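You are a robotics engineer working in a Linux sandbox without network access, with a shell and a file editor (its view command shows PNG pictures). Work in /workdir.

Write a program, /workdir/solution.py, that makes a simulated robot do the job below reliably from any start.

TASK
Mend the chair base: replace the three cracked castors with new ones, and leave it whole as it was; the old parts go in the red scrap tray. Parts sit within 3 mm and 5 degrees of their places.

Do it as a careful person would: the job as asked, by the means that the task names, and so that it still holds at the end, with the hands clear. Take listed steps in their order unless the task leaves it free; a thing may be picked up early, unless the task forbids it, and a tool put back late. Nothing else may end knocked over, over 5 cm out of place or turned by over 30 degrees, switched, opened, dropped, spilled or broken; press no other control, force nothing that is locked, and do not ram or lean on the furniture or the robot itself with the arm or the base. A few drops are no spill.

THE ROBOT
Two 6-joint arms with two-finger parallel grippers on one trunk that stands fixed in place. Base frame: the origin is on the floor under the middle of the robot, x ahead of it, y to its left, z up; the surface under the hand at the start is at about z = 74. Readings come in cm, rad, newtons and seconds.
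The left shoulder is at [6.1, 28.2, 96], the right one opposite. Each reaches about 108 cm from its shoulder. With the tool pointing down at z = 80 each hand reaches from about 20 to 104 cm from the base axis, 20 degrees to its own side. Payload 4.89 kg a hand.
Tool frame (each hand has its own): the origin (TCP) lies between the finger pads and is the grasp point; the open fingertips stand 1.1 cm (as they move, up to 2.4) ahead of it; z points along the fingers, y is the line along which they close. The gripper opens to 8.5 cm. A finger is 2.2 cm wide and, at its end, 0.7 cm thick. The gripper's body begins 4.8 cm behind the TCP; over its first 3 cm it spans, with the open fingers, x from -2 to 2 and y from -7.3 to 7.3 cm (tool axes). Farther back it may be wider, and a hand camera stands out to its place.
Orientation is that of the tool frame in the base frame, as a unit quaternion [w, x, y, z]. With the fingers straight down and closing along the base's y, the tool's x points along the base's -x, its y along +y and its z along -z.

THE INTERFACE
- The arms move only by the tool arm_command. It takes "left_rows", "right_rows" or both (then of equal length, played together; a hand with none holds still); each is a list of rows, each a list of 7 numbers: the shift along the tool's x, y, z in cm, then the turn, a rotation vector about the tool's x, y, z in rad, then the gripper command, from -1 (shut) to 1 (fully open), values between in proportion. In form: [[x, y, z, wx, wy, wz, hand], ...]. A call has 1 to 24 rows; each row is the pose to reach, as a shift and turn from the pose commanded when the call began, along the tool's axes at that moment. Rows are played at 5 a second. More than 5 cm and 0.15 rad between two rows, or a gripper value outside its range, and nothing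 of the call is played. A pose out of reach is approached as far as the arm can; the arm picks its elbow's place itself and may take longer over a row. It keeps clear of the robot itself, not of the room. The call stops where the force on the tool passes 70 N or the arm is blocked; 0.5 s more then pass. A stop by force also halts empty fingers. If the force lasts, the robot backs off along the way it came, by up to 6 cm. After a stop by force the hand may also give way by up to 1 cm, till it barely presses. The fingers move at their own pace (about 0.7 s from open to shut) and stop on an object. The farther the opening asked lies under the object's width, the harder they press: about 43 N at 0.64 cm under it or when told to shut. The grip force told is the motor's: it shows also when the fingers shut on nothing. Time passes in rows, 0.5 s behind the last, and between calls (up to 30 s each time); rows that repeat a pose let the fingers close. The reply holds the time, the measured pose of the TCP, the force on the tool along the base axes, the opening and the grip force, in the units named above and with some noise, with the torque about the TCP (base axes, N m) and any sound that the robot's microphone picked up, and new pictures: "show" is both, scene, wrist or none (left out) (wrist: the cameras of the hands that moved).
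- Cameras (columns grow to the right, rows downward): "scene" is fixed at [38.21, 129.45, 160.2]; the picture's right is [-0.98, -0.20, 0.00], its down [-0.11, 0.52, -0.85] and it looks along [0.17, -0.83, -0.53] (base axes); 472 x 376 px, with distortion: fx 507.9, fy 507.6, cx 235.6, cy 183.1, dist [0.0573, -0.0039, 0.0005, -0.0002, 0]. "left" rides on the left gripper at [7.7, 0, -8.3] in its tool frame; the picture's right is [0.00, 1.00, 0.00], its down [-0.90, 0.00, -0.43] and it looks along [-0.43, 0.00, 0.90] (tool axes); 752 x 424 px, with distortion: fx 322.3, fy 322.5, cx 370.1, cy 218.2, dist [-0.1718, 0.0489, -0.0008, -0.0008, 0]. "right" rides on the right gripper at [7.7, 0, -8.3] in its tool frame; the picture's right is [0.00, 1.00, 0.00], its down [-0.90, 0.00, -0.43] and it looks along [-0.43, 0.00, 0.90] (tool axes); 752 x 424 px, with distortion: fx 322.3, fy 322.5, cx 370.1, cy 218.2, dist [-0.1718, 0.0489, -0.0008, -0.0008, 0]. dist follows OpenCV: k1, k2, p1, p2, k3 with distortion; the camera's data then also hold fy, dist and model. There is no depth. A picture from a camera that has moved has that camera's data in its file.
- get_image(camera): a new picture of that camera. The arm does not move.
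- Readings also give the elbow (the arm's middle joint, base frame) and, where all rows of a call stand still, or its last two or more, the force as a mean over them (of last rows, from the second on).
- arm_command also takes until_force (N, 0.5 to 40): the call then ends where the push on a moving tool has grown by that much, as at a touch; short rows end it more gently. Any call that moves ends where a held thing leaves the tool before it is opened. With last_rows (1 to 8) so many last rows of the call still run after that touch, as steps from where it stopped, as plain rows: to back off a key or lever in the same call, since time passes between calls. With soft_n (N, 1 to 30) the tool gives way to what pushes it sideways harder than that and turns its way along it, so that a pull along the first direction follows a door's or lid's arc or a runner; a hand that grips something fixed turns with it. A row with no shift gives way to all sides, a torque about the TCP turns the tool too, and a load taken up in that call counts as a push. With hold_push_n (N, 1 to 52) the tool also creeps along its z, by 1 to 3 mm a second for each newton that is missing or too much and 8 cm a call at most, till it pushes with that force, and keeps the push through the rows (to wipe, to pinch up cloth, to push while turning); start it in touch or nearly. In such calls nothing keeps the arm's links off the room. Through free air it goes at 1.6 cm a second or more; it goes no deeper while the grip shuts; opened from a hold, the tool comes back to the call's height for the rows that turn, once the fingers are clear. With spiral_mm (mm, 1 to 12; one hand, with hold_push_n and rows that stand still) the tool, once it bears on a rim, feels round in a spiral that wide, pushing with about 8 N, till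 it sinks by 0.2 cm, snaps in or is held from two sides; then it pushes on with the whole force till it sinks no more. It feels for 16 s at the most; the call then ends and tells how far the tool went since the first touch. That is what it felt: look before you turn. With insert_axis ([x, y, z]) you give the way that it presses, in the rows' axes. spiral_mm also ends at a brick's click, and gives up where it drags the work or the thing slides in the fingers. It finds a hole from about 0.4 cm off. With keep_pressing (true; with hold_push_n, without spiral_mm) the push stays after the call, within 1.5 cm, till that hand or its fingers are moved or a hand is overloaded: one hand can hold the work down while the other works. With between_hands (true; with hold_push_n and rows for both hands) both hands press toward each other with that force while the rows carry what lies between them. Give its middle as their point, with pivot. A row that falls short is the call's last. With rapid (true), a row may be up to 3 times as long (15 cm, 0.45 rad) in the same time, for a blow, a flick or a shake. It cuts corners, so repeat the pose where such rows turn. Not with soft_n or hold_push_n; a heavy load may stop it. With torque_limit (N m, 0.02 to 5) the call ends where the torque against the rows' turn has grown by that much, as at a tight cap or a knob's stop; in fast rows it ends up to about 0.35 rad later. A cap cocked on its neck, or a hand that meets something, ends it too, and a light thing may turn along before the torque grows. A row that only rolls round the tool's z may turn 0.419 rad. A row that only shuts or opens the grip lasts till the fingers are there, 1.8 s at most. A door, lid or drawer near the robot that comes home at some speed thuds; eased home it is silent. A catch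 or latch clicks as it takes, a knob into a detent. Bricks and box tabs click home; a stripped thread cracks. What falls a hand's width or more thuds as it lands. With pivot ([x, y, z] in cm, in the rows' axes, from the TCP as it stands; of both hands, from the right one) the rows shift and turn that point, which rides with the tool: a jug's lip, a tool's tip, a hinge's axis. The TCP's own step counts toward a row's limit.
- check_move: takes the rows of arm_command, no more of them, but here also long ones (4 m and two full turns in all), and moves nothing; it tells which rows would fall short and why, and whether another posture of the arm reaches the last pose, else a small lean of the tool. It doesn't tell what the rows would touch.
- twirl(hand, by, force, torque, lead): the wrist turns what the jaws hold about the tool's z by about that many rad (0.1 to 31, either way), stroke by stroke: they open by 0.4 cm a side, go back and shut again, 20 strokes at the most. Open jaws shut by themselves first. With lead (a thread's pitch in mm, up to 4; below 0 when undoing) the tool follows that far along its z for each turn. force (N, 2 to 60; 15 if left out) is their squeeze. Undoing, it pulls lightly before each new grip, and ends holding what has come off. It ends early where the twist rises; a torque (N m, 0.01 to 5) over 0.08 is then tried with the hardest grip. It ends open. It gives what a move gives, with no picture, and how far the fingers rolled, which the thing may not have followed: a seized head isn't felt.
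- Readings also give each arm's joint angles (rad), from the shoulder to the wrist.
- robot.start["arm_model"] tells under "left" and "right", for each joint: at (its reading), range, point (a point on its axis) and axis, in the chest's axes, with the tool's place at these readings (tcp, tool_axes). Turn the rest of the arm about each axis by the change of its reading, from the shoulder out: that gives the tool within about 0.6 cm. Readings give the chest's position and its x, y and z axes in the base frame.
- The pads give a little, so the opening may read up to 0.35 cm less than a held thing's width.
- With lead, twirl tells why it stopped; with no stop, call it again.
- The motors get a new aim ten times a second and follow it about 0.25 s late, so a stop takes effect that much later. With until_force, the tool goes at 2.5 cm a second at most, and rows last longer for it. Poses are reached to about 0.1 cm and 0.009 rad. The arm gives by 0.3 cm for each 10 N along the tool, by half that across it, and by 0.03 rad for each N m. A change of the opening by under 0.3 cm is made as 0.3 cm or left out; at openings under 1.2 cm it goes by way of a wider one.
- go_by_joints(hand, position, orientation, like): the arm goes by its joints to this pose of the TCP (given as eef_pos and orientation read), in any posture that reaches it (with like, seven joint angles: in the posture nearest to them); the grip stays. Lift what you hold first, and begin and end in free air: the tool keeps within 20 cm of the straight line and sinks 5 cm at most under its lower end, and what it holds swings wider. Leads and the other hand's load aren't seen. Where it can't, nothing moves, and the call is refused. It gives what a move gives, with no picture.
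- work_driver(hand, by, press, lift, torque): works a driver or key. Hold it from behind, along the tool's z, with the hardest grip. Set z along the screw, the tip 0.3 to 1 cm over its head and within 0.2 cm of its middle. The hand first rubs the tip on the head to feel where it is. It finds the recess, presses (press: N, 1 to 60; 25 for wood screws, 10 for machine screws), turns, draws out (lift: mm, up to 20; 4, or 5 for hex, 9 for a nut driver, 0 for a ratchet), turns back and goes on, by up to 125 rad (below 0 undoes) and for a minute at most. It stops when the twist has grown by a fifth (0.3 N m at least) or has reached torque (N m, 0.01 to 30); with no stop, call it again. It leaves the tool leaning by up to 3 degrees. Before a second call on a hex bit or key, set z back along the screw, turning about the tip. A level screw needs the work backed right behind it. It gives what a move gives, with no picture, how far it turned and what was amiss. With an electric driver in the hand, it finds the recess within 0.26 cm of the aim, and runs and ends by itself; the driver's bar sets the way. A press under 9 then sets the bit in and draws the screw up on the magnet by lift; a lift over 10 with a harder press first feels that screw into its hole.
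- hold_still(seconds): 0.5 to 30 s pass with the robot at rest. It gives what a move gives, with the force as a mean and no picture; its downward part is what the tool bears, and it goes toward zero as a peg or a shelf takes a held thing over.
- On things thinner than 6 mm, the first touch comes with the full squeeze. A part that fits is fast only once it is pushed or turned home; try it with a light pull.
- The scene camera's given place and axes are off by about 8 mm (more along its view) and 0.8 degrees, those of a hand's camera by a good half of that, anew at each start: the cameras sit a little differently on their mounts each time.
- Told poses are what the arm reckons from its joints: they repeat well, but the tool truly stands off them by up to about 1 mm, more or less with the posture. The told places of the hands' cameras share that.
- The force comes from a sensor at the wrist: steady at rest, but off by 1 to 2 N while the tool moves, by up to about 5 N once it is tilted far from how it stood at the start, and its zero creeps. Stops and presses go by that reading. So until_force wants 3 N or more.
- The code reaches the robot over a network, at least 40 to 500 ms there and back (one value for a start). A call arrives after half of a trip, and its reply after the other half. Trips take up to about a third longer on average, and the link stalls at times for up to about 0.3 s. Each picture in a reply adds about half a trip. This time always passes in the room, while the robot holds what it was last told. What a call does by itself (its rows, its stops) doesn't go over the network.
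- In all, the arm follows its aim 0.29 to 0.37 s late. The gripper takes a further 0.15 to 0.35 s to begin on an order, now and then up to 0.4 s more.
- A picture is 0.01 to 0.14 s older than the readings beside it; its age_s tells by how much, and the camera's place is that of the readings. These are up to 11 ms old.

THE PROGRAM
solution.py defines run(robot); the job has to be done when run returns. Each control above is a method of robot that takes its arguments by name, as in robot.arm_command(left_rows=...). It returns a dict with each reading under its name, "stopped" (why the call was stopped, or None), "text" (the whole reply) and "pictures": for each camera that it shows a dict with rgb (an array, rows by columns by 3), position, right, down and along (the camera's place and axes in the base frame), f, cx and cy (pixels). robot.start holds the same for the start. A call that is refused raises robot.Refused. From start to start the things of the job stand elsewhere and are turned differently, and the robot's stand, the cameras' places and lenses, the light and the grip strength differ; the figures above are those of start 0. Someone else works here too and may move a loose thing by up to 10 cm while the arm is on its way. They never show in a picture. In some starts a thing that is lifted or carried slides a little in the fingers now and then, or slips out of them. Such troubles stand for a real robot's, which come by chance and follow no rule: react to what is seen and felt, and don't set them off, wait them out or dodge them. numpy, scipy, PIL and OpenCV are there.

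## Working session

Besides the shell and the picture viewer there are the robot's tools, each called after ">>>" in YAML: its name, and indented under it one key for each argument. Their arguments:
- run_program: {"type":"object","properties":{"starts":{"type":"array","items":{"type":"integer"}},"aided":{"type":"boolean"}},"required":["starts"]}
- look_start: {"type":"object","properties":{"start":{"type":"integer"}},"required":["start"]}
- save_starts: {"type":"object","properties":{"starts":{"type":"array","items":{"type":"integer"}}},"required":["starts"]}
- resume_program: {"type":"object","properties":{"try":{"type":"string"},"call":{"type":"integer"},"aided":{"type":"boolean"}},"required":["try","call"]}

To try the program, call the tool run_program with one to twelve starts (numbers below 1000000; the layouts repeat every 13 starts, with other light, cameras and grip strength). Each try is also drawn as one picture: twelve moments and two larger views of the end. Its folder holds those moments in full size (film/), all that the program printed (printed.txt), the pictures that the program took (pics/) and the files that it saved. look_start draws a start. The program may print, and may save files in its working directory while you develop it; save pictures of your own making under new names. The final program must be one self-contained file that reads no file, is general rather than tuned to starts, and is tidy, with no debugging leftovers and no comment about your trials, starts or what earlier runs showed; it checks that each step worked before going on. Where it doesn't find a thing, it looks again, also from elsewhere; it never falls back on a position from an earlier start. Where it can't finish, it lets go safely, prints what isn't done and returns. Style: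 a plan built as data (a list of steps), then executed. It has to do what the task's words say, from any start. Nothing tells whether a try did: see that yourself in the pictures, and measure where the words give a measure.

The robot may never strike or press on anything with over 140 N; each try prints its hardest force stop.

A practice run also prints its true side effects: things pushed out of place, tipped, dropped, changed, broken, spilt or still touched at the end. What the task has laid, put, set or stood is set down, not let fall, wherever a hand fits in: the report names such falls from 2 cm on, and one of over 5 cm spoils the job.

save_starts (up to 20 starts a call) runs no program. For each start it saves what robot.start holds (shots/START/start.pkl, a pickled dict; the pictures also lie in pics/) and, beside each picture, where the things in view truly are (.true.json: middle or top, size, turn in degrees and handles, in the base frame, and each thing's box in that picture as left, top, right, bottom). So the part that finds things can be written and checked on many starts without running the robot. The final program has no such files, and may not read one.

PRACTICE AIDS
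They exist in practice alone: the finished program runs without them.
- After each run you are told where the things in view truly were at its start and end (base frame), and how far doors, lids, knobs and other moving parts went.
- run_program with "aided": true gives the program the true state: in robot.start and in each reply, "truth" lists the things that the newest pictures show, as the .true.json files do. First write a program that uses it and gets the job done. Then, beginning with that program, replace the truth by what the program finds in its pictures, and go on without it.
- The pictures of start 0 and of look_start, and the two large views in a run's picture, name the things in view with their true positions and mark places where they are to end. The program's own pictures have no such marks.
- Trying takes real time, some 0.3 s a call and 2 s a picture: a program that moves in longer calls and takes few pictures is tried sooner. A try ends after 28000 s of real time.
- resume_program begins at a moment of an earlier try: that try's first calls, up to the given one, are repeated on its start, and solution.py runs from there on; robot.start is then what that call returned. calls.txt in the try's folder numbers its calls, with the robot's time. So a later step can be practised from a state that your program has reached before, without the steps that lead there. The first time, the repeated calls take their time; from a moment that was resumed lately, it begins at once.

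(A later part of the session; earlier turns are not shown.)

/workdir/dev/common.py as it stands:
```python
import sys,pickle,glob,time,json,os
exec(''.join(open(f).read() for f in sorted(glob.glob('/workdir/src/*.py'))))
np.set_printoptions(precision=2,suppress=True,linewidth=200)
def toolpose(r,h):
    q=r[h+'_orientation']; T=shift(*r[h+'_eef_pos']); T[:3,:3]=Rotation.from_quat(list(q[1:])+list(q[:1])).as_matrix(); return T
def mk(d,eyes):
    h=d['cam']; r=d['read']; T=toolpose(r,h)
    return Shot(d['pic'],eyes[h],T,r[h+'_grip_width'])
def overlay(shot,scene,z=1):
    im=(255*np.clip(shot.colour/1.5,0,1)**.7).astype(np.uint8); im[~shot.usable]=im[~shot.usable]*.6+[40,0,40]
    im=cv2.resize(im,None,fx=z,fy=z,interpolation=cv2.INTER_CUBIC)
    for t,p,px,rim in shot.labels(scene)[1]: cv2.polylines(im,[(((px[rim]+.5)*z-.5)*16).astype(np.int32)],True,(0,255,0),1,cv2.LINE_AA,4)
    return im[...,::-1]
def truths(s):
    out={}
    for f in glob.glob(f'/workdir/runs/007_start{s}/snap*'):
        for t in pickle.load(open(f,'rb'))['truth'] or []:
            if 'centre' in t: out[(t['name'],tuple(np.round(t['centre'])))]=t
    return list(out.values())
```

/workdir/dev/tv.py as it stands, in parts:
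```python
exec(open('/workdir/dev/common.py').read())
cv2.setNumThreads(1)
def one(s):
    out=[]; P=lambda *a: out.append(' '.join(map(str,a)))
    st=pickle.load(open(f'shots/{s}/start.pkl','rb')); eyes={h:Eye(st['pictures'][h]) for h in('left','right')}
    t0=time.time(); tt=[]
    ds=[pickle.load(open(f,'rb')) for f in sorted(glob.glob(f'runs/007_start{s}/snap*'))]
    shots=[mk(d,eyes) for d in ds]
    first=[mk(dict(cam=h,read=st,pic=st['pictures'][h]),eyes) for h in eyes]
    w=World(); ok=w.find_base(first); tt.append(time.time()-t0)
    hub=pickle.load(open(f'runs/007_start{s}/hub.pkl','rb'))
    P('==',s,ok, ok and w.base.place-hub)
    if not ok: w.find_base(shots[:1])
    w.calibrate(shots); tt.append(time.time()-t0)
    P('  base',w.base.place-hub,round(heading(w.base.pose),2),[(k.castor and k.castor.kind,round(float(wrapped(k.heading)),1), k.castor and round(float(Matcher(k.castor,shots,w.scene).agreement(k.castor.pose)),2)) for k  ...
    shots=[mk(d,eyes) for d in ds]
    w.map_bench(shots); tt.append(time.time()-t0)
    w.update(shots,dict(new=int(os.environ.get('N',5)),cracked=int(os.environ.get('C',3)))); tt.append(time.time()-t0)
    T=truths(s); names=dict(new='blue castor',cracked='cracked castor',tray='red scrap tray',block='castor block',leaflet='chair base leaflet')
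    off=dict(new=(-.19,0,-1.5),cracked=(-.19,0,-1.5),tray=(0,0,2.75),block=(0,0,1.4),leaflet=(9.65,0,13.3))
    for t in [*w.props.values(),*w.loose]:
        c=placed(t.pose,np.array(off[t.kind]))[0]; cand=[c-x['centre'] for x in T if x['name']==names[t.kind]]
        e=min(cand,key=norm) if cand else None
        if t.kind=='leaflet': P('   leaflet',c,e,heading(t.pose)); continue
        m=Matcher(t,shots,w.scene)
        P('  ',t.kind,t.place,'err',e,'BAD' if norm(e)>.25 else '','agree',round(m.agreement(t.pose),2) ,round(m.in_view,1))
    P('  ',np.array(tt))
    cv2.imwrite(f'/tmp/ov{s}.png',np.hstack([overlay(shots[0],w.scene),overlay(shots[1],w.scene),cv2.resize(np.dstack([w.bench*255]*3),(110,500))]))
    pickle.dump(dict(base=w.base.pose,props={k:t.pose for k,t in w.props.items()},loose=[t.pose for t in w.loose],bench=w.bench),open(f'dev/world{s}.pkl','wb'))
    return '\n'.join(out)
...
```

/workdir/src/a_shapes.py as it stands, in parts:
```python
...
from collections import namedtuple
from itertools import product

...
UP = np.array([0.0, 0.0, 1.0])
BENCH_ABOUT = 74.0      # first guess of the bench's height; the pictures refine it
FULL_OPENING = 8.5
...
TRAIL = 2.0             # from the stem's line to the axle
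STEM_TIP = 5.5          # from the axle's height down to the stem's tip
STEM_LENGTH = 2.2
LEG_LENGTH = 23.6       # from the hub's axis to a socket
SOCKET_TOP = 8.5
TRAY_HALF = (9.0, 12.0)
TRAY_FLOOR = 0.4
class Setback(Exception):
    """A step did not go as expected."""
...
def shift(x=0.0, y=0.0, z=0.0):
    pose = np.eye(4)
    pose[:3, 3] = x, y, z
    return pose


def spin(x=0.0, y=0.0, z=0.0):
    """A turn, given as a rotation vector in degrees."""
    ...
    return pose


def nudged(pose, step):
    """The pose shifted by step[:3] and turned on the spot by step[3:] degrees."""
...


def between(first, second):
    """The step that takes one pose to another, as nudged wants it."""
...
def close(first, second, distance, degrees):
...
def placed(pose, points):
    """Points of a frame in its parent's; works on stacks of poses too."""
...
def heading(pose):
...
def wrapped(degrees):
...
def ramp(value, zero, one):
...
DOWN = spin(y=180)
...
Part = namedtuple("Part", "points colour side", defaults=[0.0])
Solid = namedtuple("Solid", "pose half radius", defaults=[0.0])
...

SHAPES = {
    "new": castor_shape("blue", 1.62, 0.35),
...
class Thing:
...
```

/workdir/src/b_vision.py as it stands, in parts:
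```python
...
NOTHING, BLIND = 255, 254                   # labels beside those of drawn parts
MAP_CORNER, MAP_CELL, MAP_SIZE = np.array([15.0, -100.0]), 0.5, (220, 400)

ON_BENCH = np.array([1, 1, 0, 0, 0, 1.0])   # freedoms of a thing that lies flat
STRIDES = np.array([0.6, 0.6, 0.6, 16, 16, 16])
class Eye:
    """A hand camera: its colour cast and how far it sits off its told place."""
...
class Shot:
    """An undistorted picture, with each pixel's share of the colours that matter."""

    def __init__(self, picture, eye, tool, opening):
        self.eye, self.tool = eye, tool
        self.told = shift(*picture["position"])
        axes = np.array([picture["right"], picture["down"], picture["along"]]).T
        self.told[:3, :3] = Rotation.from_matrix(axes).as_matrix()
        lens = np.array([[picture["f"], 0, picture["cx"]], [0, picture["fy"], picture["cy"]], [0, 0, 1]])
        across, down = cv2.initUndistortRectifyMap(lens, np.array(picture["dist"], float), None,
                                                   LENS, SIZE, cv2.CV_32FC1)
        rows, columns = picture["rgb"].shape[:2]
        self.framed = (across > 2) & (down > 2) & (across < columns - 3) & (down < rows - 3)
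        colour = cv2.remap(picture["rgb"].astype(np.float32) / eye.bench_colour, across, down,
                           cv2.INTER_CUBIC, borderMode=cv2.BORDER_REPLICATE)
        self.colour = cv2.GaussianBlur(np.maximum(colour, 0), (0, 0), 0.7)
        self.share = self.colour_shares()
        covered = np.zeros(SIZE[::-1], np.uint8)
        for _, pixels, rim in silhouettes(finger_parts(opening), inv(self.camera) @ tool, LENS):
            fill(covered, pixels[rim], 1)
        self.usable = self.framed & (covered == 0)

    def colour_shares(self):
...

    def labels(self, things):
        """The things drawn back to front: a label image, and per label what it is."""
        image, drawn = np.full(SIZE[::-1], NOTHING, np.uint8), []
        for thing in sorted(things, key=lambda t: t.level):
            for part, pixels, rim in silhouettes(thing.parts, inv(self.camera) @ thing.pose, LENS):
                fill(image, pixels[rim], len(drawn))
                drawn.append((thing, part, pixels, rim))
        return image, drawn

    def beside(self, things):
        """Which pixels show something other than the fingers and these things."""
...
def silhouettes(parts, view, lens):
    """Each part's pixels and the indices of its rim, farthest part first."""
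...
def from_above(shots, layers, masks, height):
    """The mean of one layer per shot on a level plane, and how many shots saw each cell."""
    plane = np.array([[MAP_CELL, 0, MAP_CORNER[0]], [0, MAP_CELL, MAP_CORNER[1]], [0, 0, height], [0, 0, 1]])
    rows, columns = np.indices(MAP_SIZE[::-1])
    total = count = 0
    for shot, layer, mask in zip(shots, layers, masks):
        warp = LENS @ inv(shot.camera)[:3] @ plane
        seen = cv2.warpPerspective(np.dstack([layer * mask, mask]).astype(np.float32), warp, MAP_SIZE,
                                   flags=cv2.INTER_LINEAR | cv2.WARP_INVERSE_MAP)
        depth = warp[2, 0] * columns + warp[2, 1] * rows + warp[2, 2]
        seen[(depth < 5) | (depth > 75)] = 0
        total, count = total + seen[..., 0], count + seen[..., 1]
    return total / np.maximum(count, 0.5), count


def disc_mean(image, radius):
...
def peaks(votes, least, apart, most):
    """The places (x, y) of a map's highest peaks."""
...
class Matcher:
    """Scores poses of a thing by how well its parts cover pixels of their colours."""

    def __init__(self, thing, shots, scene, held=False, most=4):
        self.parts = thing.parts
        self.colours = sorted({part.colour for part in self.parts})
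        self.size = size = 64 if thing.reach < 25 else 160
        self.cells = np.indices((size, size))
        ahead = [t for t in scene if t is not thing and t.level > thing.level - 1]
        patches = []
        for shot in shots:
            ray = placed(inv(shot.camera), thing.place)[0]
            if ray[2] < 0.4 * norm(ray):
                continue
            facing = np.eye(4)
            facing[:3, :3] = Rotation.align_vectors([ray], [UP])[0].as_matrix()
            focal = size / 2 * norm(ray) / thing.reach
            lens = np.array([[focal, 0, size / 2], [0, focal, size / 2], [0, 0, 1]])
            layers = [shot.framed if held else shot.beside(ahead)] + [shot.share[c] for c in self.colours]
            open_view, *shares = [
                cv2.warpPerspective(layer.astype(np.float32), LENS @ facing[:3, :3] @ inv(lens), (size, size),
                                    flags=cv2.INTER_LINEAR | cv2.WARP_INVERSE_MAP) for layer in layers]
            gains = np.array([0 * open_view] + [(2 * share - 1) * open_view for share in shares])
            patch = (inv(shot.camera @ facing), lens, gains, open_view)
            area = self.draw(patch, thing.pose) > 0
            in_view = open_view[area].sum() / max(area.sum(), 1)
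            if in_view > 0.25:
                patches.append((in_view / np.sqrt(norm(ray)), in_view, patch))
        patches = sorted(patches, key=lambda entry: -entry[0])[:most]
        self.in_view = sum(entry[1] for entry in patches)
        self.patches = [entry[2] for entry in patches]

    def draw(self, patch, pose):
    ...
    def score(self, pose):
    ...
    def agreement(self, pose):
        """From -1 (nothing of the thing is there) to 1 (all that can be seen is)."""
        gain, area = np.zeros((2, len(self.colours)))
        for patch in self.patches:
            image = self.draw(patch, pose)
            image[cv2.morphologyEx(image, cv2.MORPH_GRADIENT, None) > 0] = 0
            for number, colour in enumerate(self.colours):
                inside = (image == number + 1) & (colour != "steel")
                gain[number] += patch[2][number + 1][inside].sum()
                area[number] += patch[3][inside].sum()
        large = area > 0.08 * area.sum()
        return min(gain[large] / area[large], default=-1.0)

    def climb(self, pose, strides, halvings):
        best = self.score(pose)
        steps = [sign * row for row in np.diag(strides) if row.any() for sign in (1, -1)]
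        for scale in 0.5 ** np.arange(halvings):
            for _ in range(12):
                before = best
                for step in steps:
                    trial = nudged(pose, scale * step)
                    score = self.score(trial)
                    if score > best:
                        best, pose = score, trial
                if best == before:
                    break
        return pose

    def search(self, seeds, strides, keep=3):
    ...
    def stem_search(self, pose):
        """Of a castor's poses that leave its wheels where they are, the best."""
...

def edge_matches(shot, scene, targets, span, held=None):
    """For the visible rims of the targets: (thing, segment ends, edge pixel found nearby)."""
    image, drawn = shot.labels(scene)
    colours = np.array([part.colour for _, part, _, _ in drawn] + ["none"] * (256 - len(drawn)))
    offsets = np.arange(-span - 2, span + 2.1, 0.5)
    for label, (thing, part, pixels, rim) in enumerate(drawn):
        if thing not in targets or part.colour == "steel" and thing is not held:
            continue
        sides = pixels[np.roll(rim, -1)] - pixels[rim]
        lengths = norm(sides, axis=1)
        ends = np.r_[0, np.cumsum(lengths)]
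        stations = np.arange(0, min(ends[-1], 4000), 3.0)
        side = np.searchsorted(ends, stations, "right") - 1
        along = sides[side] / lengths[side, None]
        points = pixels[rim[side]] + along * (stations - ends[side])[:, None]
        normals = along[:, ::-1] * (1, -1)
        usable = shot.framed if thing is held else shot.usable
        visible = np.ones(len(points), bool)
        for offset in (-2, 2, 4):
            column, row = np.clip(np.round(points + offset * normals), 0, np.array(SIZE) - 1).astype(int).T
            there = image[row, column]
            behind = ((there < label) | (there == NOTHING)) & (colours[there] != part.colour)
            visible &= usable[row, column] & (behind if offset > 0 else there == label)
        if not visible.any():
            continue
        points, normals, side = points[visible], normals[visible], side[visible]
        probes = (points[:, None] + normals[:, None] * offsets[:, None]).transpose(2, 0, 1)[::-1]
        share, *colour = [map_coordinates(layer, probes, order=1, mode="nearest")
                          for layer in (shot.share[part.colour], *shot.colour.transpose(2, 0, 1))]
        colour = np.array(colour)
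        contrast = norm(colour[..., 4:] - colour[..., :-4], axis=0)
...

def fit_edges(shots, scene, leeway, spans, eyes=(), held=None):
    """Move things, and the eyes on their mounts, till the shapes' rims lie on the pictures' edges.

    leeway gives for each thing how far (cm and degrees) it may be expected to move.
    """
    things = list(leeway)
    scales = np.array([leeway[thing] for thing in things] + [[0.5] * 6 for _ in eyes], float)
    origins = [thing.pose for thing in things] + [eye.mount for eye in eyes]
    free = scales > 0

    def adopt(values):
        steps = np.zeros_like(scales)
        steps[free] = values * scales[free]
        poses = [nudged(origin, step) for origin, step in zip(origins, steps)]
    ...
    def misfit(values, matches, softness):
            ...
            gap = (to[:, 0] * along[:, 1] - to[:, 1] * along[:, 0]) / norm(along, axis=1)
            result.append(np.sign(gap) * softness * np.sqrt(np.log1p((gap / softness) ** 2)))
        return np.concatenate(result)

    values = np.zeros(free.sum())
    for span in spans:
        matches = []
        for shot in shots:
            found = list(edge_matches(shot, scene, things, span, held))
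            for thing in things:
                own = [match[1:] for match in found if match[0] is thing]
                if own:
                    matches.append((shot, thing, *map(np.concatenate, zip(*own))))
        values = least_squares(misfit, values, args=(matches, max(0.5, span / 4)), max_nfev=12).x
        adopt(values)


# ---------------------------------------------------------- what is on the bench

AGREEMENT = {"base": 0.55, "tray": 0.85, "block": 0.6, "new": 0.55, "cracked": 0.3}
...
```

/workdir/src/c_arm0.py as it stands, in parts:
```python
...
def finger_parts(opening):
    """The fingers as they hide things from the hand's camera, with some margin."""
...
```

```bash
cd /workdir && python3 - <<'E'
s=open('src/b_vision.py').read()
s=s.replace("def __init__(self, picture, eye, tool, opening):","def __init__(self, picture, eye, tool, carried):")
s=s.replace("silhouettes(finger_parts(opening), inv","silhouettes(carried, inv")
s=s.replace("        self.usable = self.framed & (covered == 0)\n","        self.usable = self.framed & (cv2.dilate(covered, None, iterations=2) == 0)\n")
s=s.replace('''    def labels(self, things):''','''    def of_hand(self, frame):
        """The same picture for a look at what the hand holds, in a frame of that hand."""
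        shot = copy(self)
        shot.told, shot.usable = inv(self.tool @ frame) @ self.told, self.framed
        return shot

    def labels(self, things):''')
s=s.replace("def __init__(self, thing, shots, scene, held=False, most=4):","def __init__(self, thing, shots, scene, most=4):")
s=s.replace("[shot.framed if held else shot.beside(ahead)]","[shot.beside(ahead)]")
s=s.replace('''            if ray[2] < 0.4 * norm(ray):
                continue
''','''            sight = np.linspace(np.r_[thing.place + UP, 0.4], np.r_[shot.camera[:3, 3], 0.4], 80)
            if ray[2] < 0.4 * norm(ray) or clearance(sight, screens) < 0:
                continue
''')
s=s.replace('''        patches = []
        for shot in shots:
            ray''','''        screens = solids_of(t for t in scene if t.kind in ("tray", "leaflet") and thing.kind in CASTORS)
        patches = []
        for shot in shots:
            ray''')
a=s.index('        """From -1 (nothing'); b=s.index('    def climb(')
s=s[:a]+'''        """From -1 (a colour of the thing is nowhere) to 1 (all that can be seen of it is there)."""
        sums = {"own": np.zeros(2), "dark": np.zeros(2), "around": np.zeros(2)}
        for patch in self.patches:
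            gains, open_view = patch[2:]
            image = self.draw(patch, pose)
            sure = cv2.morphologyEx(image, cv2.MORPH_GRADIENT, None) == 0
            for label, colour in enumerate(self.colours, 1):
                area = sure & (image == label) & (colour != "steel")
                sums["dark" if colour in ("dark", "cap") else "own"] += gains[label][area].sum(), open_view[area].sum()
            if len(self.parts) == 1:
                area = sure & (cv2.dilate(image, None, iterations=2) > image)
                sums["around"] += -gains[1][area].sum(), open_view[area].sum()
        return min((gain / area + 0.2 * (name != "own") for name, (gain, area) in sums.items() if area > 10), default=-1.0)

'''+s[b:]
s=s.replace("def edge_matches(shot, scene, targets, span, held=None):","def edge_matches(shot, scene, targets, span, stems=False):")
s=s.replace('part.colour == "steel" and thing is not held','part.colour == "steel" and not stems')
s=s.replace("        usable = shot.framed if thing is held else shot.usable\n","").replace("visible &= usable[row","visible &= shot.usable[row")
s=s.replace("spans, eyes=(), held=None):","spans, eyes=(), stems=False):").replace("things, span, held))","things, span, stems))")
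s=s.replace('''    leeway gives for each thing how far (cm and degrees) it may be expected to move.
''','''    leeway gives for each thing how far (cm and degrees) it may be expected to move.
    Returns how many points of the rims end on an edge.
''')
s=s.replace('''        values = least_squares(misfit, values, args=(matches, max(0.5, span / 4)), max_nfev=12).x
        adopt(values)
''','''        values = least_squares(misfit, values, args=(matches, max(0.5, span / 4)), max_nfev=12).x
        adopt(values)
    return np.exp(-misfit(values, matches, 1.0)[len(values):] ** 2).sum()
''')
a=s.index('\n# ---------------------------------------------------------- what is on the bench')
open('src/b_vision.py','w').write(s[:a])

s=open('src/a_shapes.py').read()
s=s.replace("from itertools import product","from copy import copy\nfrom itertools import islice, product")
s=s.replace('''SHAPES = {''','''CASTORS = ("new", "cracked")
SHAPES = {''')
s+='''

def solids_of(things):
    return [solid._replace(pose=thing.pose @ solid.pose) for thing in things for solid in thing.solids]


def box(low, high):
    return Solid(shift(*np.add(low, high) / 2), np.subtract(high, low) / 2)


def placed_balls(pose, balls):
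    """Balls are rows of x, y, z and radius."""
    centres = placed(pose, balls[:, :3])
    return np.concatenate([centres, np.broadcast_to(balls[:, 3:], (*centres.shape[:-1], 1))], axis=-1)


def clearance(balls, solids):
    """The least gap between a set of balls and the solids; works on stacks of sets too."""
    centres, radii = balls.reshape(-1, 4)[:, :3].T, balls[..., 3]
    least = np.full(radii.size, 99.0)
    for pose, half, radius in solids:
        x, y, z = abs(pose[:3, :3].T @ (centres - pose[:3, 3:])) - np.reshape(half, (3, 1))
        x, y = x + radius, y + radius
        across = np.sqrt(np.maximum(x, 0) ** 2 + np.maximum(y, 0) ** 2) + np.minimum(np.maximum(x, y), 0) - radius
        gap = np.sqrt(np.maximum(across, 0) ** 2 + np.maximum(z, 0) ** 2) + np.minimum(np.maximum(across, z), 0)
        least = np.minimum(least, gap)
    return (least.reshape(radii.shape) - radii).min(axis=-1)
'''
open('src/a_shapes.py','w').write(s)
E
rm src/c_arm0.py
cat > src/c_world.py <<'E'

# ------------------------------------------------------- what is on the bench

AGREEMENT = {"base": 0.55, "tray": 0.85, "block": 0.7, "new": 0.55, "cracked": 0.3}
FLAT = [spin(z=yaw) @ spin(x=side) for side in (90, -90) for yaw in range(0, 360, 30)]
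ON_RIMS = [spin(z=yaw) @ spin(y=51) for yaw in range(0, 360, 30)]
ANY_WAY = [spin(z=yaw) @ spin(x=lean) @ spin(y=tilt)
           for yaw in range(0, 360, 30) for lean in (-45, 0, 45) for tilt in range(0, 360, 60)]

Bench = namedtuple("Bench", "near far right left")


class Socket:
    """The end of a leg: where its hole is, what sits in it and whether that is pressed home."""

    def __init__(self, number, base):
        self.number, self.base = number, base
        self.castor, self.fast, self.heading = None, False, 0.0

    @property
    def mouth(self):
        return (self.base.pose @ spin(z=72 * self.number) @ shift(LEG_LENGTH, 0, SOCKET_TOP))[:3, 3]

    @property
    def mended(self):
        return self.holds("new") and self.fast

    def holds(self, kind):
        return self.castor is not None and self.castor.kind == kind

    def seat(self, yaw):
        """The pose of a castor that sits home with this heading."""
        return shift(*self.mouth) @ spin(z=yaw) @ shift(TRAIL, 0, STEM_TIP - STEM_LENGTH)


class World:
    """What the pictures have shown so far."""

    def __init__(self):
        self.base, self.held, self.bench = None, None, None
        self.sockets, self.loose, self.props = [], [], {}

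    @property
    def top(self):
        return self.base.place[2] if self.base else BENCH_ABOUT

    @property
    def scene(self):
        things = [self.base, *self.props.values(), *self.loose, *(socket.castor for socket in self.sockets)]
        return [thing for thing in things if thing]

    @property
    def missing(self):
        """The kinds of which fewer are known than there are."""
        known = [thing.kind for thing in (*self.scene, self.held) if thing]
        return [kind for kind, number in NUMBERS.items() if known.count(kind) < number]

    def in_tray(self, castor):
        if "tray" not in self.props:
            return False
        x, y, z = placed(inv(self.props["tray"].pose), castor.place)[0]
        return abs(x) < TRAY_HALF[0] - 1.5 and abs(y) < TRAY_HALF[1] - 1.5 and z < 6.5

    def on_bench(self, x, y, margin):
        near, far, right, left = self.bench
        return (x > near + margin) & (x < far - margin) & (y > right + margin) & (y < left - margin)

    def obstacles(self, without=None):
        """What the arms keep clear of: the things, the trunk, and whatever stands round the bench."""
        solids = solids_of(thing for thing in self.scene if thing is not without) + [TRUNK]
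        if self.bench:
            near, far, right, left = self.bench
            high = self.top + 27
            solids += [box((far + 3, -200, 0), (200, 200, high + 20)), box((near + 8, left + 12, 0), (200, 200, high)),
                       box((near + 8, -200, 0), (200, right - 12, high))]
        return solids

    def votes(self, shots, colours, height, ignored):
        layers = [sum(shot.share[colour] for colour in colours) for shot in shots]
        return from_above(shots, layers, [shot.beside(ignored) for shot in shots], self.top + height)

    def find_base(self, shots):
        """Look for a small red knob with five dark legs round it."""
        red, _ = self.votes(shots, ["red"], 8.5, [])
        for x, y in peaks(disc_mean(red, 2.5) - 1.5 * disc_mean(red, 6.0), 0.1, 6.0, 5):
            base = Thing("base", shift(x, y, BENCH_ABOUT))
            matcher = Matcher(base, shots, [])
            base.pose = matcher.search([base.pose @ spin(z=yaw) for yaw in range(0, 72, 4)], ON_BENCH * 1.5, 2)
            if matcher.in_view > 0.6 and matcher.agreement(base.pose) > AGREEMENT["base"]:
                self.base = base
                self.sockets = [Socket(number, base) for number in range(5)]
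                return True
        return False

    def calibrate(self, shots):
        """The base, seen from many sides, gives its own pose and the cameras' mounts."""
        eyes = list(dict.fromkeys(shot.eye for shot in shots))
        leeway = {self.base: (2, 2, 1, 0, 0, 3)}
        fit_edges(shots, [self.base], leeway, (14, 8, 4), eyes)
        self.read_sockets(shots)
        fit_edges(shots, self.scene, leeway, (3, 2), eyes)
        taken = [socket for socket in self.sockets if socket.castor]
        headings = np.array([self.measure_heading(socket, shots) for socket in taken])
        for socket, own in zip(taken, headings):
            others = wrapped(headings - own)
            socket.heading = own + np.median(others[abs(others) < 8])
            socket.castor.pose, socket.fast = socket.seat(socket.heading), True

    def measure_heading(self, socket, shots):
        fit_edges(shots, self.scene, {socket.castor: (0.3, 0.3, 0.1, 0, 0, 8)}, (6, 3, 2))
        return heading(socket.castor.pose)

    def read_sockets(self, shots):
        """Tell what stands in each socket in view, unless a castor is known to be fast in it."""
        for socket in self.sockets:
            if socket.fast:
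                continue
            before, socket.castor, readings = socket.castor, None, []
            for kind in set(CASTORS) & set(self.missing):
                matcher = Matcher(Thing(kind, socket.seat(socket.heading)), shots, self.scene)
                if matcher.in_view > 1.2:
                    yaw = max(socket.heading + np.arange(0, 360, 6), key=lambda a: matcher.score(socket.seat(a)))
                    readings.append((matcher.agreement(socket.seat(yaw)) - AGREEMENT[kind], kind, yaw))
            if not readings:
                socket.castor = before
            elif max(readings)[0] > -0.1:
                _, kind, yaw = max(readings)
                socket.castor = Thing(kind, socket.seat(yaw))

    def map_bench(self, shots):
        """Find the edges of the bench top round the base, and the foot of the leaflet on it."""
        plain, _ = self.votes(shots, ["bench"], 0.0, self.scene)
        plain = cv2.erode((plain > 0.7).astype(np.uint8), np.ones((5, 5), np.uint8))
        _, patches = cv2.connectedComponents(plain)
        under_base = np.hypot(MAP_X - self.base.place[0], MAP_Y - self.base.place[1]) < LEG_LENGTH
        top = np.isin(patches, patches[under_base & (plain > 0)])
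        lengthwise, crosswise = np.ma.array(MAP_X, mask=~top), np.ma.array(MAP_Y, mask=~top)
        self.bench = Bench(np.percentile(lengthwise.min(axis=1).compressed(), 20) - 1.5,
                           np.percentile(lengthwise.max(axis=1).compressed(), 80) + 1.5,
                           np.percentile(crosswise.min(axis=0).compressed(), 20) - 1.5,
                           np.percentile(crosswise.max(axis=0).compressed(), 80) + 1.5)

        light, seen = from_above(shots, [shot.colour.min(axis=2) for shot in shots],
                                 [shot.beside(self.scene) for shot in shots], self.top)
        behind, before = np.roll(light, -2, axis=1), np.roll(light, 1, axis=1)
        foot = ramp(behind - before, 0.1, 0.3) * (behind > 0.8) * (np.roll(seen, 1, axis=1) > 0.9)
        foot = (foot * self.on_bench(MAP_X, MAP_Y, 0) * (MAP_X > self.base.place[0])).astype(np.float32)
        lines = []
        for yaw in range(-30, 31):
            dx, dy = np.round(42 * 16 * spin(z=yaw)[:2, 1]).astype(int)
            line = cv2.line(np.zeros((87, 87), np.float32), (688 - dx, 688 - dy), (688 + dx, 688 + dy), 1, 1, 8, 4)
            _, best, _, cell = cv2.minMaxLoc(cv2.filter2D(foot, -1, line / line.sum()))
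            lines.append((best, cell, yaw))
        best, cell, yaw = max(lines)
        if best > 0.45:
            place = MAP_CORNER + MAP_CELL * np.array(cell)
            self.props["leaflet"] = Thing("leaflet", shift(*place, self.top) @ spin(z=yaw))

    def polish(self, thing, shots):
        """Fit a thing to the edges; a castor that lies about flat is taken to lie quite flat."""
        scene = list(dict.fromkeys([*self.scene, thing]))
        if thing.kind not in CASTORS:
            fit_edges(shots, scene, {thing: (0.5, 0.5, 0, 0, 0, 3)}, (10, 5, 3))
            return
        fit_edges(shots, scene, {thing: (0.5, 0.5, 0.5, 10, 10, 10)}, (6, 3))
        axle = thing.pose[:3, 1] * np.sign(thing.pose[2, 1])
        if axle[2] > np.cos(np.radians(7)):
            sunk = self.top + HALF_AXLE - thing.place[2]
            thing.pose = nudged(thing.pose, np.r_[0, 0, sunk * (sunk > -0.25), np.degrees(np.cross(axle, UP))])
            fit_edges(shots, scene, {thing: (0.3, 0.3, 0, 0, 0, 10)}, (4, 2))

    def confirm(self, thing, shots):
        """Whether a thing still lies where it was; None where the shots don't show that place."""
        matcher = Matcher(thing, shots, self.scene)
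        if matcher.in_view < 0.4:
            return None
        before = thing.pose
        if matcher.agreement(before) > 0.1:
            self.polish(thing, shots)
            if thing.kind in CASTORS:
                turned = matcher.stem_search(thing.pose)
                if not close(turned, thing.pose, 1, 20) and matcher.score(turned) > matcher.score(thing.pose) + 25:
                    thing.pose = turned
                    self.polish(thing, shots)
            if matcher.agreement(thing.pose) > AGREEMENT[thing.kind]:
                return True
        thing.pose = before
        return False

    def find_prop(self, kind, shots):
        votes, _ = self.votes(shots, [SHAPES[kind].parts[0].colour], 2.5, self.scene)
        for x, y in peaks(disc_mean(votes * self.on_bench(MAP_X, MAP_Y, 0), 12.0), 0.1, 12.0, 5):
            thing = Thing(kind, shift(x, y, self.top))
            seeds = [thing.pose @ spin(z=yaw) for yaw in range(0, 180, 10)]
            for _ in range(2):
                thing.pose = Matcher(thing, shots, self.scene).search(seeds, ON_BENCH * (2, 2, 0, 0, 0, 6))
                seeds = [thing.pose]
            if self.confirm(thing, shots):
                self.props[kind] = thing
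                return

    def find_castors(self, kind, shots):
        """Add the castors of a kind that the shots show, the likeliest first, till none is missing."""
        colours, least = (["blue"], 0.2) if kind == "new" else (["warm", "dark"], 0.4)
        votes, seen = self.votes(shots, colours, 3.3, [t for t in self.scene if t.kind not in ("tray", "block")])
        votes = disc_mean(votes * (seen > 1.5), 2.5) * self.on_bench(MAP_X, MAP_Y, 0 if kind == "new" else 4)
        for x, y in peaks(votes, least, 4.0, 8):
            if kind not in self.missing:
                return
            castor = Thing(kind, shift(x, y, self.top + 3.3))
            matcher = Matcher(castor, shots, self.scene)
            if matcher.in_view < 1.2:
                continue
            flat = matcher.search([shift(x, y, self.top + HALF_AXLE) @ way for way in FLAT], ON_BENCH * STRIDES)
            castor.pose = matcher.stem_search(matcher.climb(flat, STRIDES * (1, 1, 1, 0, 0, 0), 3))
            if matcher.agreement(castor.pose) < 0.85:
                leaning = matcher.search([shift(*castor.place) @ way for way in ANY_WAY], STRIDES, 5)
                castor.pose = max(castor.pose, matcher.stem_search(leaning), key=matcher.score)
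            apart = all(norm(castor.place - other.place) > 4.0 for other in self.loose)
            if apart and self.confirm(castor, shots) and self.could_lie(castor):
                self.loose.append(castor)

    def could_lie(self, castor):
        """A loose castor rests on something and is sunk into nothing."""
        ground = box((0, -200, 0), (200, 200, self.top))
        gap = clearance(placed_balls(castor.pose, CASTOR_BALLS), solids_of(self.scene) + [ground])
        return self.on_bench(*castor.place[:2], 0) and -1.0 < gap < 1.0 and castor.place[2] > self.top + 1.8

    def update(self, shots):
        """Drop the loose things that are no longer in their places, and look for what is missing."""
        for castor in list(self.loose):
            if self.confirm(castor, shots) is False:
                self.loose.remove(castor)
        for kind in ("tray", "block"):
            if kind in self.props and self.confirm(self.props[kind], shots) is False:
                del self.props[kind]
        self.read_sockets(shots)
        for kind in self.missing:
            (self.find_castors if kind in CASTORS else self.find_prop)(kind, shots)
E
cat > src/d_arm.py <<'E'


# ------------------------------------------------------------------- the arms

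UPPER_ARM, FOREARM, WRIST_ASIDE, WRIST_AHEAD, WRIST_TO_TOOL = 42.5, 39.2, 13.4, 10.0, 24.2
TRUNK = box((-10, -52, 0), (18, 52, 103))
HAND_BALLS = np.array([(0, -2, -6.9, 2.3), (0, 2, -6.9, 2.3), (0, 0, -11.2, 4.5), (0, 0, -15, 4.7), (0, 0, -20, 5),
                       (0, 0, -26, 5), (-4, 0, -10.2, 2.7), (5, 0, -12, 2.3), (8.3, -1.1, -9.9, 2.5), (8.3, 1.1, -9.9, 2.5)])
CASTOR_BALLS = np.array([(2.2 * np.cos(a), y, 2.2 * np.sin(a), 0.3) for y in (-2.05, 0, 2.05) for a in np.radians(range(0, 360, 30))]
                        + [(-TRAIL, 0, z, radius) for z, radius in ((-1.5, 0.9), (-2.5, 0.9), (-4, 0.55), (-5, 0.55))])


def fingertip(opening):
    """How far the fingertips stand ahead of the tool's origin."""
    return np.sqrt(5.715 ** 2 - (opening / 2 - 0.49) ** 2) - 3.2


def hand_balls(opening, grasp=None):
    """The hand, and the castor that it holds in this grasp, in the tool frame."""
    half, tip = opening / 2, fingertip(opening)
    finger = [(0.75, half + 0.35, tip - 0.35, 0.42), (0.6, half + 0.5, tip - 1.3, 0.58),
              (0.55, half + 0.6, tip - 2.3, 0.68), (0.5, half + 0.7, tip - 3.3, 0.78),
              (1.0, half + 0.7, tip - 4.6, 1.0), (0.6, half + 2.4, tip - 5.3, 1.15),
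              (1.0, half / 2 + 1.0, tip - 6.6, 1.0), (0.6, half / 2 + 4.2, tip - 7.2, 1.15)]
    fingers = [(a * x, b * y, z, radius) for x, y, z, radius in finger for a in (-1, 1) for b in (-1, 1)]
    load = [] if grasp is None else placed_balls(inv(grasp), CASTOR_BALLS)
    return np.array([*HAND_BALLS, *fingers, *load])


def hand_parts(opening, grasp=None):
    """What the fingers, and the castor that they hold in this grasp, hide from the hand's camera."""
    half, tip = opening / 2, fingertip(opening)
    pad = [(1.2, half - 0.2, tip), (1.2, half + 1, tip), (1.3, half - 0.2, tip - 4), (1.3, half + 1.8, tip - 4)]
    link = [(1.6, half, tip - 4), (1.6, half + 2.6, tip - 4.7), (1.8, half / 2, tip - 6.5), (1.6, half + 3.5, tip - 6.5)]
    pieces = [np.array([(a * x, side * y, z) for x, y, z in piece for a in (-1, 1)])
              for piece in (pad, link) for side in (-1, 1)]
    if grasp is not None:
        pieces += [placed(inv(grasp), 1.1 * part.points) for part in SHAPES["new"].parts]
    return [Part(points, "dark") for points in pieces]


def line(start, end, stride=1.0):
    """Poses along the straight way, without the first."""
    step = between(start, end)
    count = int(max(norm(step[:3]) / stride, norm(step[3:]) / 6)) + 1
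    return np.array([nudged(start, step * number / count) for number in range(1, count + 1)])


def raised(pose, height):
    return shift(z=height) @ pose


class Arm:
    """One arm: its geometry, its last readings and the calls that move it."""

    def __init__(self, robot, hand):
        self.robot, self.hand, self.reply = robot, hand, robot.start
        self.side = 1 if hand == "left" else -1
        self.shoulder = np.add(robot.start["chest position"], robot.start["arm_model"][hand]["point"][0])
        self.parked = shift(28, 70 * self.side, 112) @ spin(z=60 * self.side) @ DOWN
        self.eye = Eye(robot.start["pictures"][hand])
        self.opening = FULL_OPENING     # as last ordered
        self.grasp = None               # the tool's pose in the frame of the castor that it holds

    def reading(self, name):
        return np.array(self.reply[f"{self.hand}_{name}"], float)

    @property
    def pose(self):
        pose = shift(*self.reading("eef_pos"))
        pose[:3, :3] = Rotation.from_quat(np.roll(self.reading("orientation"), -1)).as_matrix()
        return pose

    @property
    def width(self):
        return min(float(self.reading("grip_width")), FULL_OPENING)

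    def angles(self, tools):
        """For a stack of tool poses: the shoulder's swing and the wrist's pitch, bend and roll."""
        x, y, _ = (tools[:, :3, 3] - WRIST_TO_TOOL * tools[:, :3, 2] - self.shoulder).T
        swing = np.arctan2(y, x) + self.side * np.arcsin(WRIST_ASIDE / np.maximum(np.hypot(x, y), WRIST_ASIDE))
        local = Rotation.from_euler("z", -swing[:, None]) * Rotation.from_matrix((tools @ DOWN)[:, :3, :3])
        return np.degrees(np.c_[swing, local.as_euler("YXZ")])

    def posture(self, tools):
        """For a stack of tool poses: the strain (1 and more is out of reach), and balls round wrist and forearm."""
        angles = self.angles(tools)
        swing, pitch = np.radians(angles[:, :1]), np.radians(angles[:, 1:2])
        out = np.c_[np.cos(swing), np.sin(swing), 0 * swing]
        wrist = tools[:, :3, 3] - WRIST_TO_TOOL * tools[:, :3, 2]
        knuckle = wrist - WRIST_AHEAD * (np.cos(pitch) * out - np.sin(pitch) * UP)
        cuff = knuckle + self.side * WRIST_ASIDE * np.cross(UP, out)
        ahead, above = ((cuff - self.shoulder) * out).sum(axis=1), cuff[:, 2] - self.shoulder[2]
        stretch = np.hypot(ahead, above)
        lift = np.arctan2(above, ahead) + np.arccos(np.clip(
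            (stretch ** 2 + UPPER_ARM ** 2 - FOREARM ** 2) / (2 * stretch * UPPER_ARM), -1, 1))
        elbow = self.shoulder + UPPER_ARM * (np.cos(lift)[:, None] * out + np.sin(lift)[:, None] * UP)
        centres = [(wrist + knuckle) / 2, *np.linspace(knuckle, cuff, 3, endpoint=False), *np.linspace(cuff, elbow, 8)[:6]]
        balls = np.dstack([np.stack(centres, axis=1), np.full((len(tools), len(centres)), 5.0)])
        strain = np.max([ramp(stretch, 74, 80), ramp(stretch, 26, 18), ramp(ahead, 16, 8),
                         ramp(norm((wrist - self.shoulder)[:, :2], axis=1), 28, 21),
                         *ramp(abs(angles[:, 1:] + (15, 0, 0)), np.array([55, 42, 155]), np.array([85, 62, 170])).T], axis=0)
        return strain, balls

    def room(self, tools, balls, solids, top):
        """For a stack of tool poses: the gap that hand and arm leave; -9 where the arm can't take the pose."""
        strain, links = self.posture(tools)
        hand = placed_balls(tools, balls)
        body, forearm = hand[:, :len(HAND_BALLS), None], links[:, None, 5:]
        folded = (norm(body[..., :3] - forearm[..., :3], axis=-1) - body[..., 3]).min(axis=(1, 2)) < 5.5
        whole = np.concatenate([hand, links], axis=1)
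        over_bench = (whole[..., 2] - whole[..., 3]).min(axis=1) - top
        return np.where((strain >= 1) | folded, -9.0, np.minimum(clearance(whole, solids), 2.5 * over_bench))

    def sweep(self, start, end, stride):
        """Poses along the straight way, with the wrist's joints turning evenly."""
        first, last = self.angles(np.array([start, end]))
        count = int(max(norm(end[:3, 3] - start[:3, 3]) / stride, abs(last - first).sum() / 7)) + 1
        poses = []
        for part in np.arange(1, count + 1) / count:
            swing, pitch, bend, roll = first + part * (last - first)
            place = start[:3, 3] + part * (end[:3, 3] - start[:3, 3])
            poses.append(shift(*place) @ spin(z=swing) @ spin(y=pitch) @ spin(x=bend) @ spin(z=roll) @ DOWN)
        return np.array(poses)

    def command(self, steps, **options):
        """Play steps (cm and degrees in the base's axes), each counted from where the call begins."""
        axes, grip = self.pose[:3, :3], 2 * self.opening / FULL_OPENING - 1
        rows = [np.r_[step[:3] @ axes, np.radians(step[3:]) @ axes, grip].tolist() for step in steps]
        try:
            self.reply = self.robot.arm_command(**{f"{self.hand}_rows": rows}, **options)
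        except self.robot.Refused as refusal:
            raise Setback(f"a move was refused: {refusal}") from refusal
        if self.grasp is not None and (self.width < 4.0 or "left the" in str(self.reply["stopped"])):
            raise Setback("the castor slipped in the fingers")

    def follow(self, poses, **options):
        """Go through poses that lie a row apart; False if something stopped the arm."""
        for first in range(0, len(poses), 24):
            some, start = poses[first:first + 24], self.pose
            self.command([between(start, pose) for pose in some], **options)
            if self.reply["stopped"] or not close(self.pose, some[-1], 1.0, 2.5):
                return False
        return True

    def go(self, *legs, **options):
        for poses in legs:
            if not self.follow(poses, **options):
                raise Setback(f"the {self.hand} arm was held up on its way")

    def settle(self, pose):
        """Take out what is left between the tool and a pose close by."""
        for _ in range(3):
            if not close(self.pose, pose, 0.06, 0.4):
                self.go([*line(self.pose, pose), pose])

    def nudge(self, offset=(0, 0, 0)):
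        """Move the ordered place a little, and give the mean force there."""
        self.command([np.r_[offset, 0, 0, 0]] * 4)
        return self.reading("mean force" if f"{self.hand}_mean force" in self.reply else "force")

    def grip(self, opening):
        self.opening = opening
        self.command([np.zeros(6)] * 2)

    def shot(self, picture=None):
        picture = picture or self.robot.get_image(camera=self.hand)["pictures"][self.hand]
        return Shot(picture, self.eye, self.pose, hand_parts(self.width, self.grasp))
E
cat > src/e_plan.py <<'E'


# -------------------------------------------------------------- planning moves
# A grasp is the tool's pose in the castor's frame, a goal a pose that the
# castor may be given.  Both come as Choices with a cost.

Choice = namedtuple("Choice", "pose cost")
Move = namedtuple("Move", "arm castor grasp goal")

GAPE = 6.6          # the fingers' opening on the way to a castor and from it
STANDOFF = 7.0      # how far short of a grasp the hand stops to look
LEAST_GAP = 0.25


def across_wheels(side, tilt, azimuth):
    """The fingers close on the treads, slanting in from one face toward the stem's side."""
    return spin(y=azimuth) @ spin(z=90 * side) @ spin(y=-90 - tilt) @ spin(z=180) @ shift(z=-0.5)


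def by_faces(lean, flip, back):
    """The fingers close along the axle, near the stem's line."""
    return shift(-0.8, 0, -0.3) @ spin(y=-lean) @ DOWN @ spin(z=flip) @ shift(z=-back)


FACE_GRASPS = [Choice(by_faces(lean, flip, 0.8), abs(lean - 25) / 50 + flip / 180)
               for lean in range(-125, 126, 15) for flip in (0, 180)]
FITTING_GRASPS = FACE_GRASPS + [
    Choice(across_wheels(side, tilt, azimuth), abs(tilt - 40) / 40 + abs(azimuth - 32) / 60)
    for side in (-1, 1) for tilt in (20, 30, 40, 48) for azimuth in (24, 36, 48, 60)]
ALL_GRASPS = FITTING_GRASPS + [
    Choice(across_wheels(side, tilt, azimuth + turn), 0.3 + abs(tilt) / 60) for side in (-1, 1)
    for tilt in range(-30, 61, 15) for azimuth in (24, 42, 60, 80) for turn in (0, 180)]
PRESSING_GRASPS = [by_faces(0, flip, 0) for flip in (0, 180)]


class Planner:
    """Chooses hands, grasps and ways that keep clear of what the world holds."""

    def __init__(self, world, arms):
        self.world, self.arms = world, arms
        self.failed = []    # tool poses that were tried in vain

    def is_clear(self, arm, start, poses, balls, solids, gap=LEAST_GAP):
        """Whether a way keeps the gap, or at least gets no tighter than where it starts."""
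        room = arm.room(np.array([start, *poses]), balls, solids, self.world.top)
        return room[-1] > -9 and room[1:].min() >= min(gap, room[0] - 0.1)

    def route(self, arm, start, end, balls, solids):
        """Up, across and down, as low as is clear: a list of legs, or None."""
        for height, inward in product((0, 13, 16, 20, 25, 31, 38), (0.0, 0.8)):
            corners = []
            for pose in (start, end):
                home = (arm.shoulder - pose[:3, 3]) * (1, 1, 0)
                rise = max(self.world.top + height - pose[2, 3], 0.0)
                corners.append(shift(*rise * (UP + inward * home / norm(home))) @ pose)
            if arm.room(np.array(corners), balls, solids, self.world.top).min() < 1.5:
                continue
            across = arm.sweep(*corners, 3.0)
            if (self.is_clear(arm, corners[0], across, balls, solids, 1.5)
                    and self.is_clear(arm, start, line(start, corners[0]), balls, solids)
                    and self.is_clear(arm, end, line(end, corners[1]), balls, solids)):
                legs = (start, line(start, corners[0], 2.0)), (corners[0], across), (corners[1], line(corners[1], end, 2.0))
                return [poses for first, poses in legs if not close(first, poses[-1], 0.05, 0.3)]
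        return None

    def way_out(self, arm, start, end, balls, solids):
        """A route that may begin with a short, low slide from under something."""
        slides = [shift(z=0.8)] + [shift(*placed(spin(z=yaw), np.array([far, 0, 0.8]))[0])
                                   for far in (2.5, 5, 8) for yaw in range(0, 360, 45)]
        for slide in slides:
            poses = line(start, slide @ start, 0.5)
            if self.is_clear(arm, start, poses, balls, solids):
                legs = self.route(arm, poses[-1], end, balls, solids)
                if legs is not None:
                    return [poses, *legs]
        return None

    def costs(self, arm, tools, solids):
        """What speaks against each pose as one to grip or let go in; inf where the arm can't."""
        result = np.full(len(tools), np.inf)
        strain = np.maximum(arm.posture(tools)[0], arm.posture(raised(tools, 4.0))[0])
        room = np.where(strain < 1, 9.0, -9.0)
        for opening, back in ((GAPE, 0), (4.8, 0), (GAPE, 2), (GAPE, 4.5), (GAPE, STANDOFF)):
            left = room > LEAST_GAP
            if left.any():
                gaps = arm.room(tools[left] @ shift(z=-back), hand_balls(opening), solids, self.world.top)
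                room[left] = np.minimum(room[left], gaps)
        for index in np.flatnonzero(room > LEAST_GAP):
            tried = sum(close(tools[index], pose, 3.0, 25) for pose in self.failed)
            result[index] = strain[index] + 2 * ramp(room[index], 1.0, LEAST_GAP) + 2 * tried
        return result

    def pairings(self, arm, castor, grasps, goals):
        """(cost, move) for the better ways to bring a castor in one of these grasps to one of the goals."""
        pairs = list(product(grasps, goals))
        if not pairs:
            return []
        tools = np.array([goal.pose @ grasp.pose for grasp, goal in pairs])
        prices = np.array([grasp.cost + goal.cost for grasp, goal in pairs])
        strain = arm.posture(tools)[0]
        order = [index for index in np.argsort(prices + strain) if strain[index] < 1 and tools[index, 2, 2] < 0]
        solids, found = self.world.obstacles(castor), []
        for first in range(0, len(order), 200):
            batch = order[first:first + 200]
            if len(found) > 5 and min(cost for cost, _ in found) < prices[batch[0]] + strain[batch[0]]:
                break
            for index, cost in zip(batch, prices[batch] + self.costs(arm, tools[batch], solids)):
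                if cost < np.inf:
                    found.append((cost, Move(arm, castor, *(choice.pose for choice in pairs[index]))))
        return found

    def moves(self, castors, grasps, goals):
        """Moves that take one of the castors to one of the goals, the best first."""
        found = []
        for arm, castor in product(self.arms, castors):
            costs = self.costs(arm, castor.pose @ np.array([g.pose for g in grasps]), self.world.obstacles(castor))
            possible = [Choice(grasp.pose, grasp.cost + cost) for grasp, cost in zip(grasps, costs) if cost < np.inf]
            found += self.pairings(arm, castor, possible, goals)
        blocked = []
        for _, move in sorted(found, key=lambda entry: entry[0]):
            tool = move.castor.pose @ move.grasp
            if sum(np.array_equal(tool, pose) for pose in blocked) > 1:
                continue
            if self.is_passable(move):
                yield move
            else:
                blocked.append(tool)

    def is_passable(self, move):
        arm, tool = move.arm, move.castor.pose @ move.grasp
        if self.route(arm, arm.parked, tool @ shift(z=-STANDOFF), hand_balls(GAPE), self.world.obstacles()) is None:
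            return False
        if any(socket.castor is move.castor for socket in self.world.sockets):
            tool = raised(tool, STEM_LENGTH + 0.6)
        return self.way_out(arm, tool, self.hover(move.goal) @ move.grasp, hand_balls(5.0, move.grasp),
                            self.world.obstacles(move.castor)) is not None

    def hover(self, goal):
        """Where a castor waits for a last look before it is lowered to a goal."""
        return raised(goal, STEM_LENGTH + 1.8 if goal[2, 3] > self.world.top + SOCKET_TOP else 7.5)

    def socket_goals(self, socket):
        return [Choice(socket.seat(socket.heading + turn), abs(turn) / 600) for turn in range(-170, 181, 10)]

    def tray_goals(self):
        """Poses on the tray's floor; its corners come first, which leaves room for the next castor."""
        tray = self.world.props["tray"]
        local = np.array([shift(x, y, TRAY_FLOOR + WHEEL_RADIUS) @ way
                          for x in np.arange(-5, 5.1, 1.0) for y in np.arange(-8.4, 8.5, 1.2) for way in ON_RIMS])
        balls = placed_balls(local, CASTOR_BALLS)
        inside = (abs(balls[..., :2]) + balls[..., 3:] < np.subtract(TRAY_HALF, 1.0)).all(axis=(1, 2))
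        poses, inmost = tray.pose @ local[inside], abs(balls[inside][..., :2]).min(axis=1)
        middle = abs(placed(local[inside], np.array([[0, 0, -1.5]]))[:, 0, :2])
        gaps = clearance(placed_balls(poses, CASTOR_BALLS), self.world.obstacles(tray))
        costs = 3 - 0.15 * inmost.sum(axis=1) - 0.2 * middle.sum(axis=1)
        return [Choice(pose, cost) for pose, cost, gap in zip(poses, costs, gaps) if gap > 0.7]

    def bench_goals(self, castor):
        """Poses in which a castor can be laid down on free parts of the bench."""
        world = self.world
        spots = np.dstack([MAP_X, MAP_Y, np.full_like(MAP_X, world.top + 4), 0 * MAP_X])[:, :, None]
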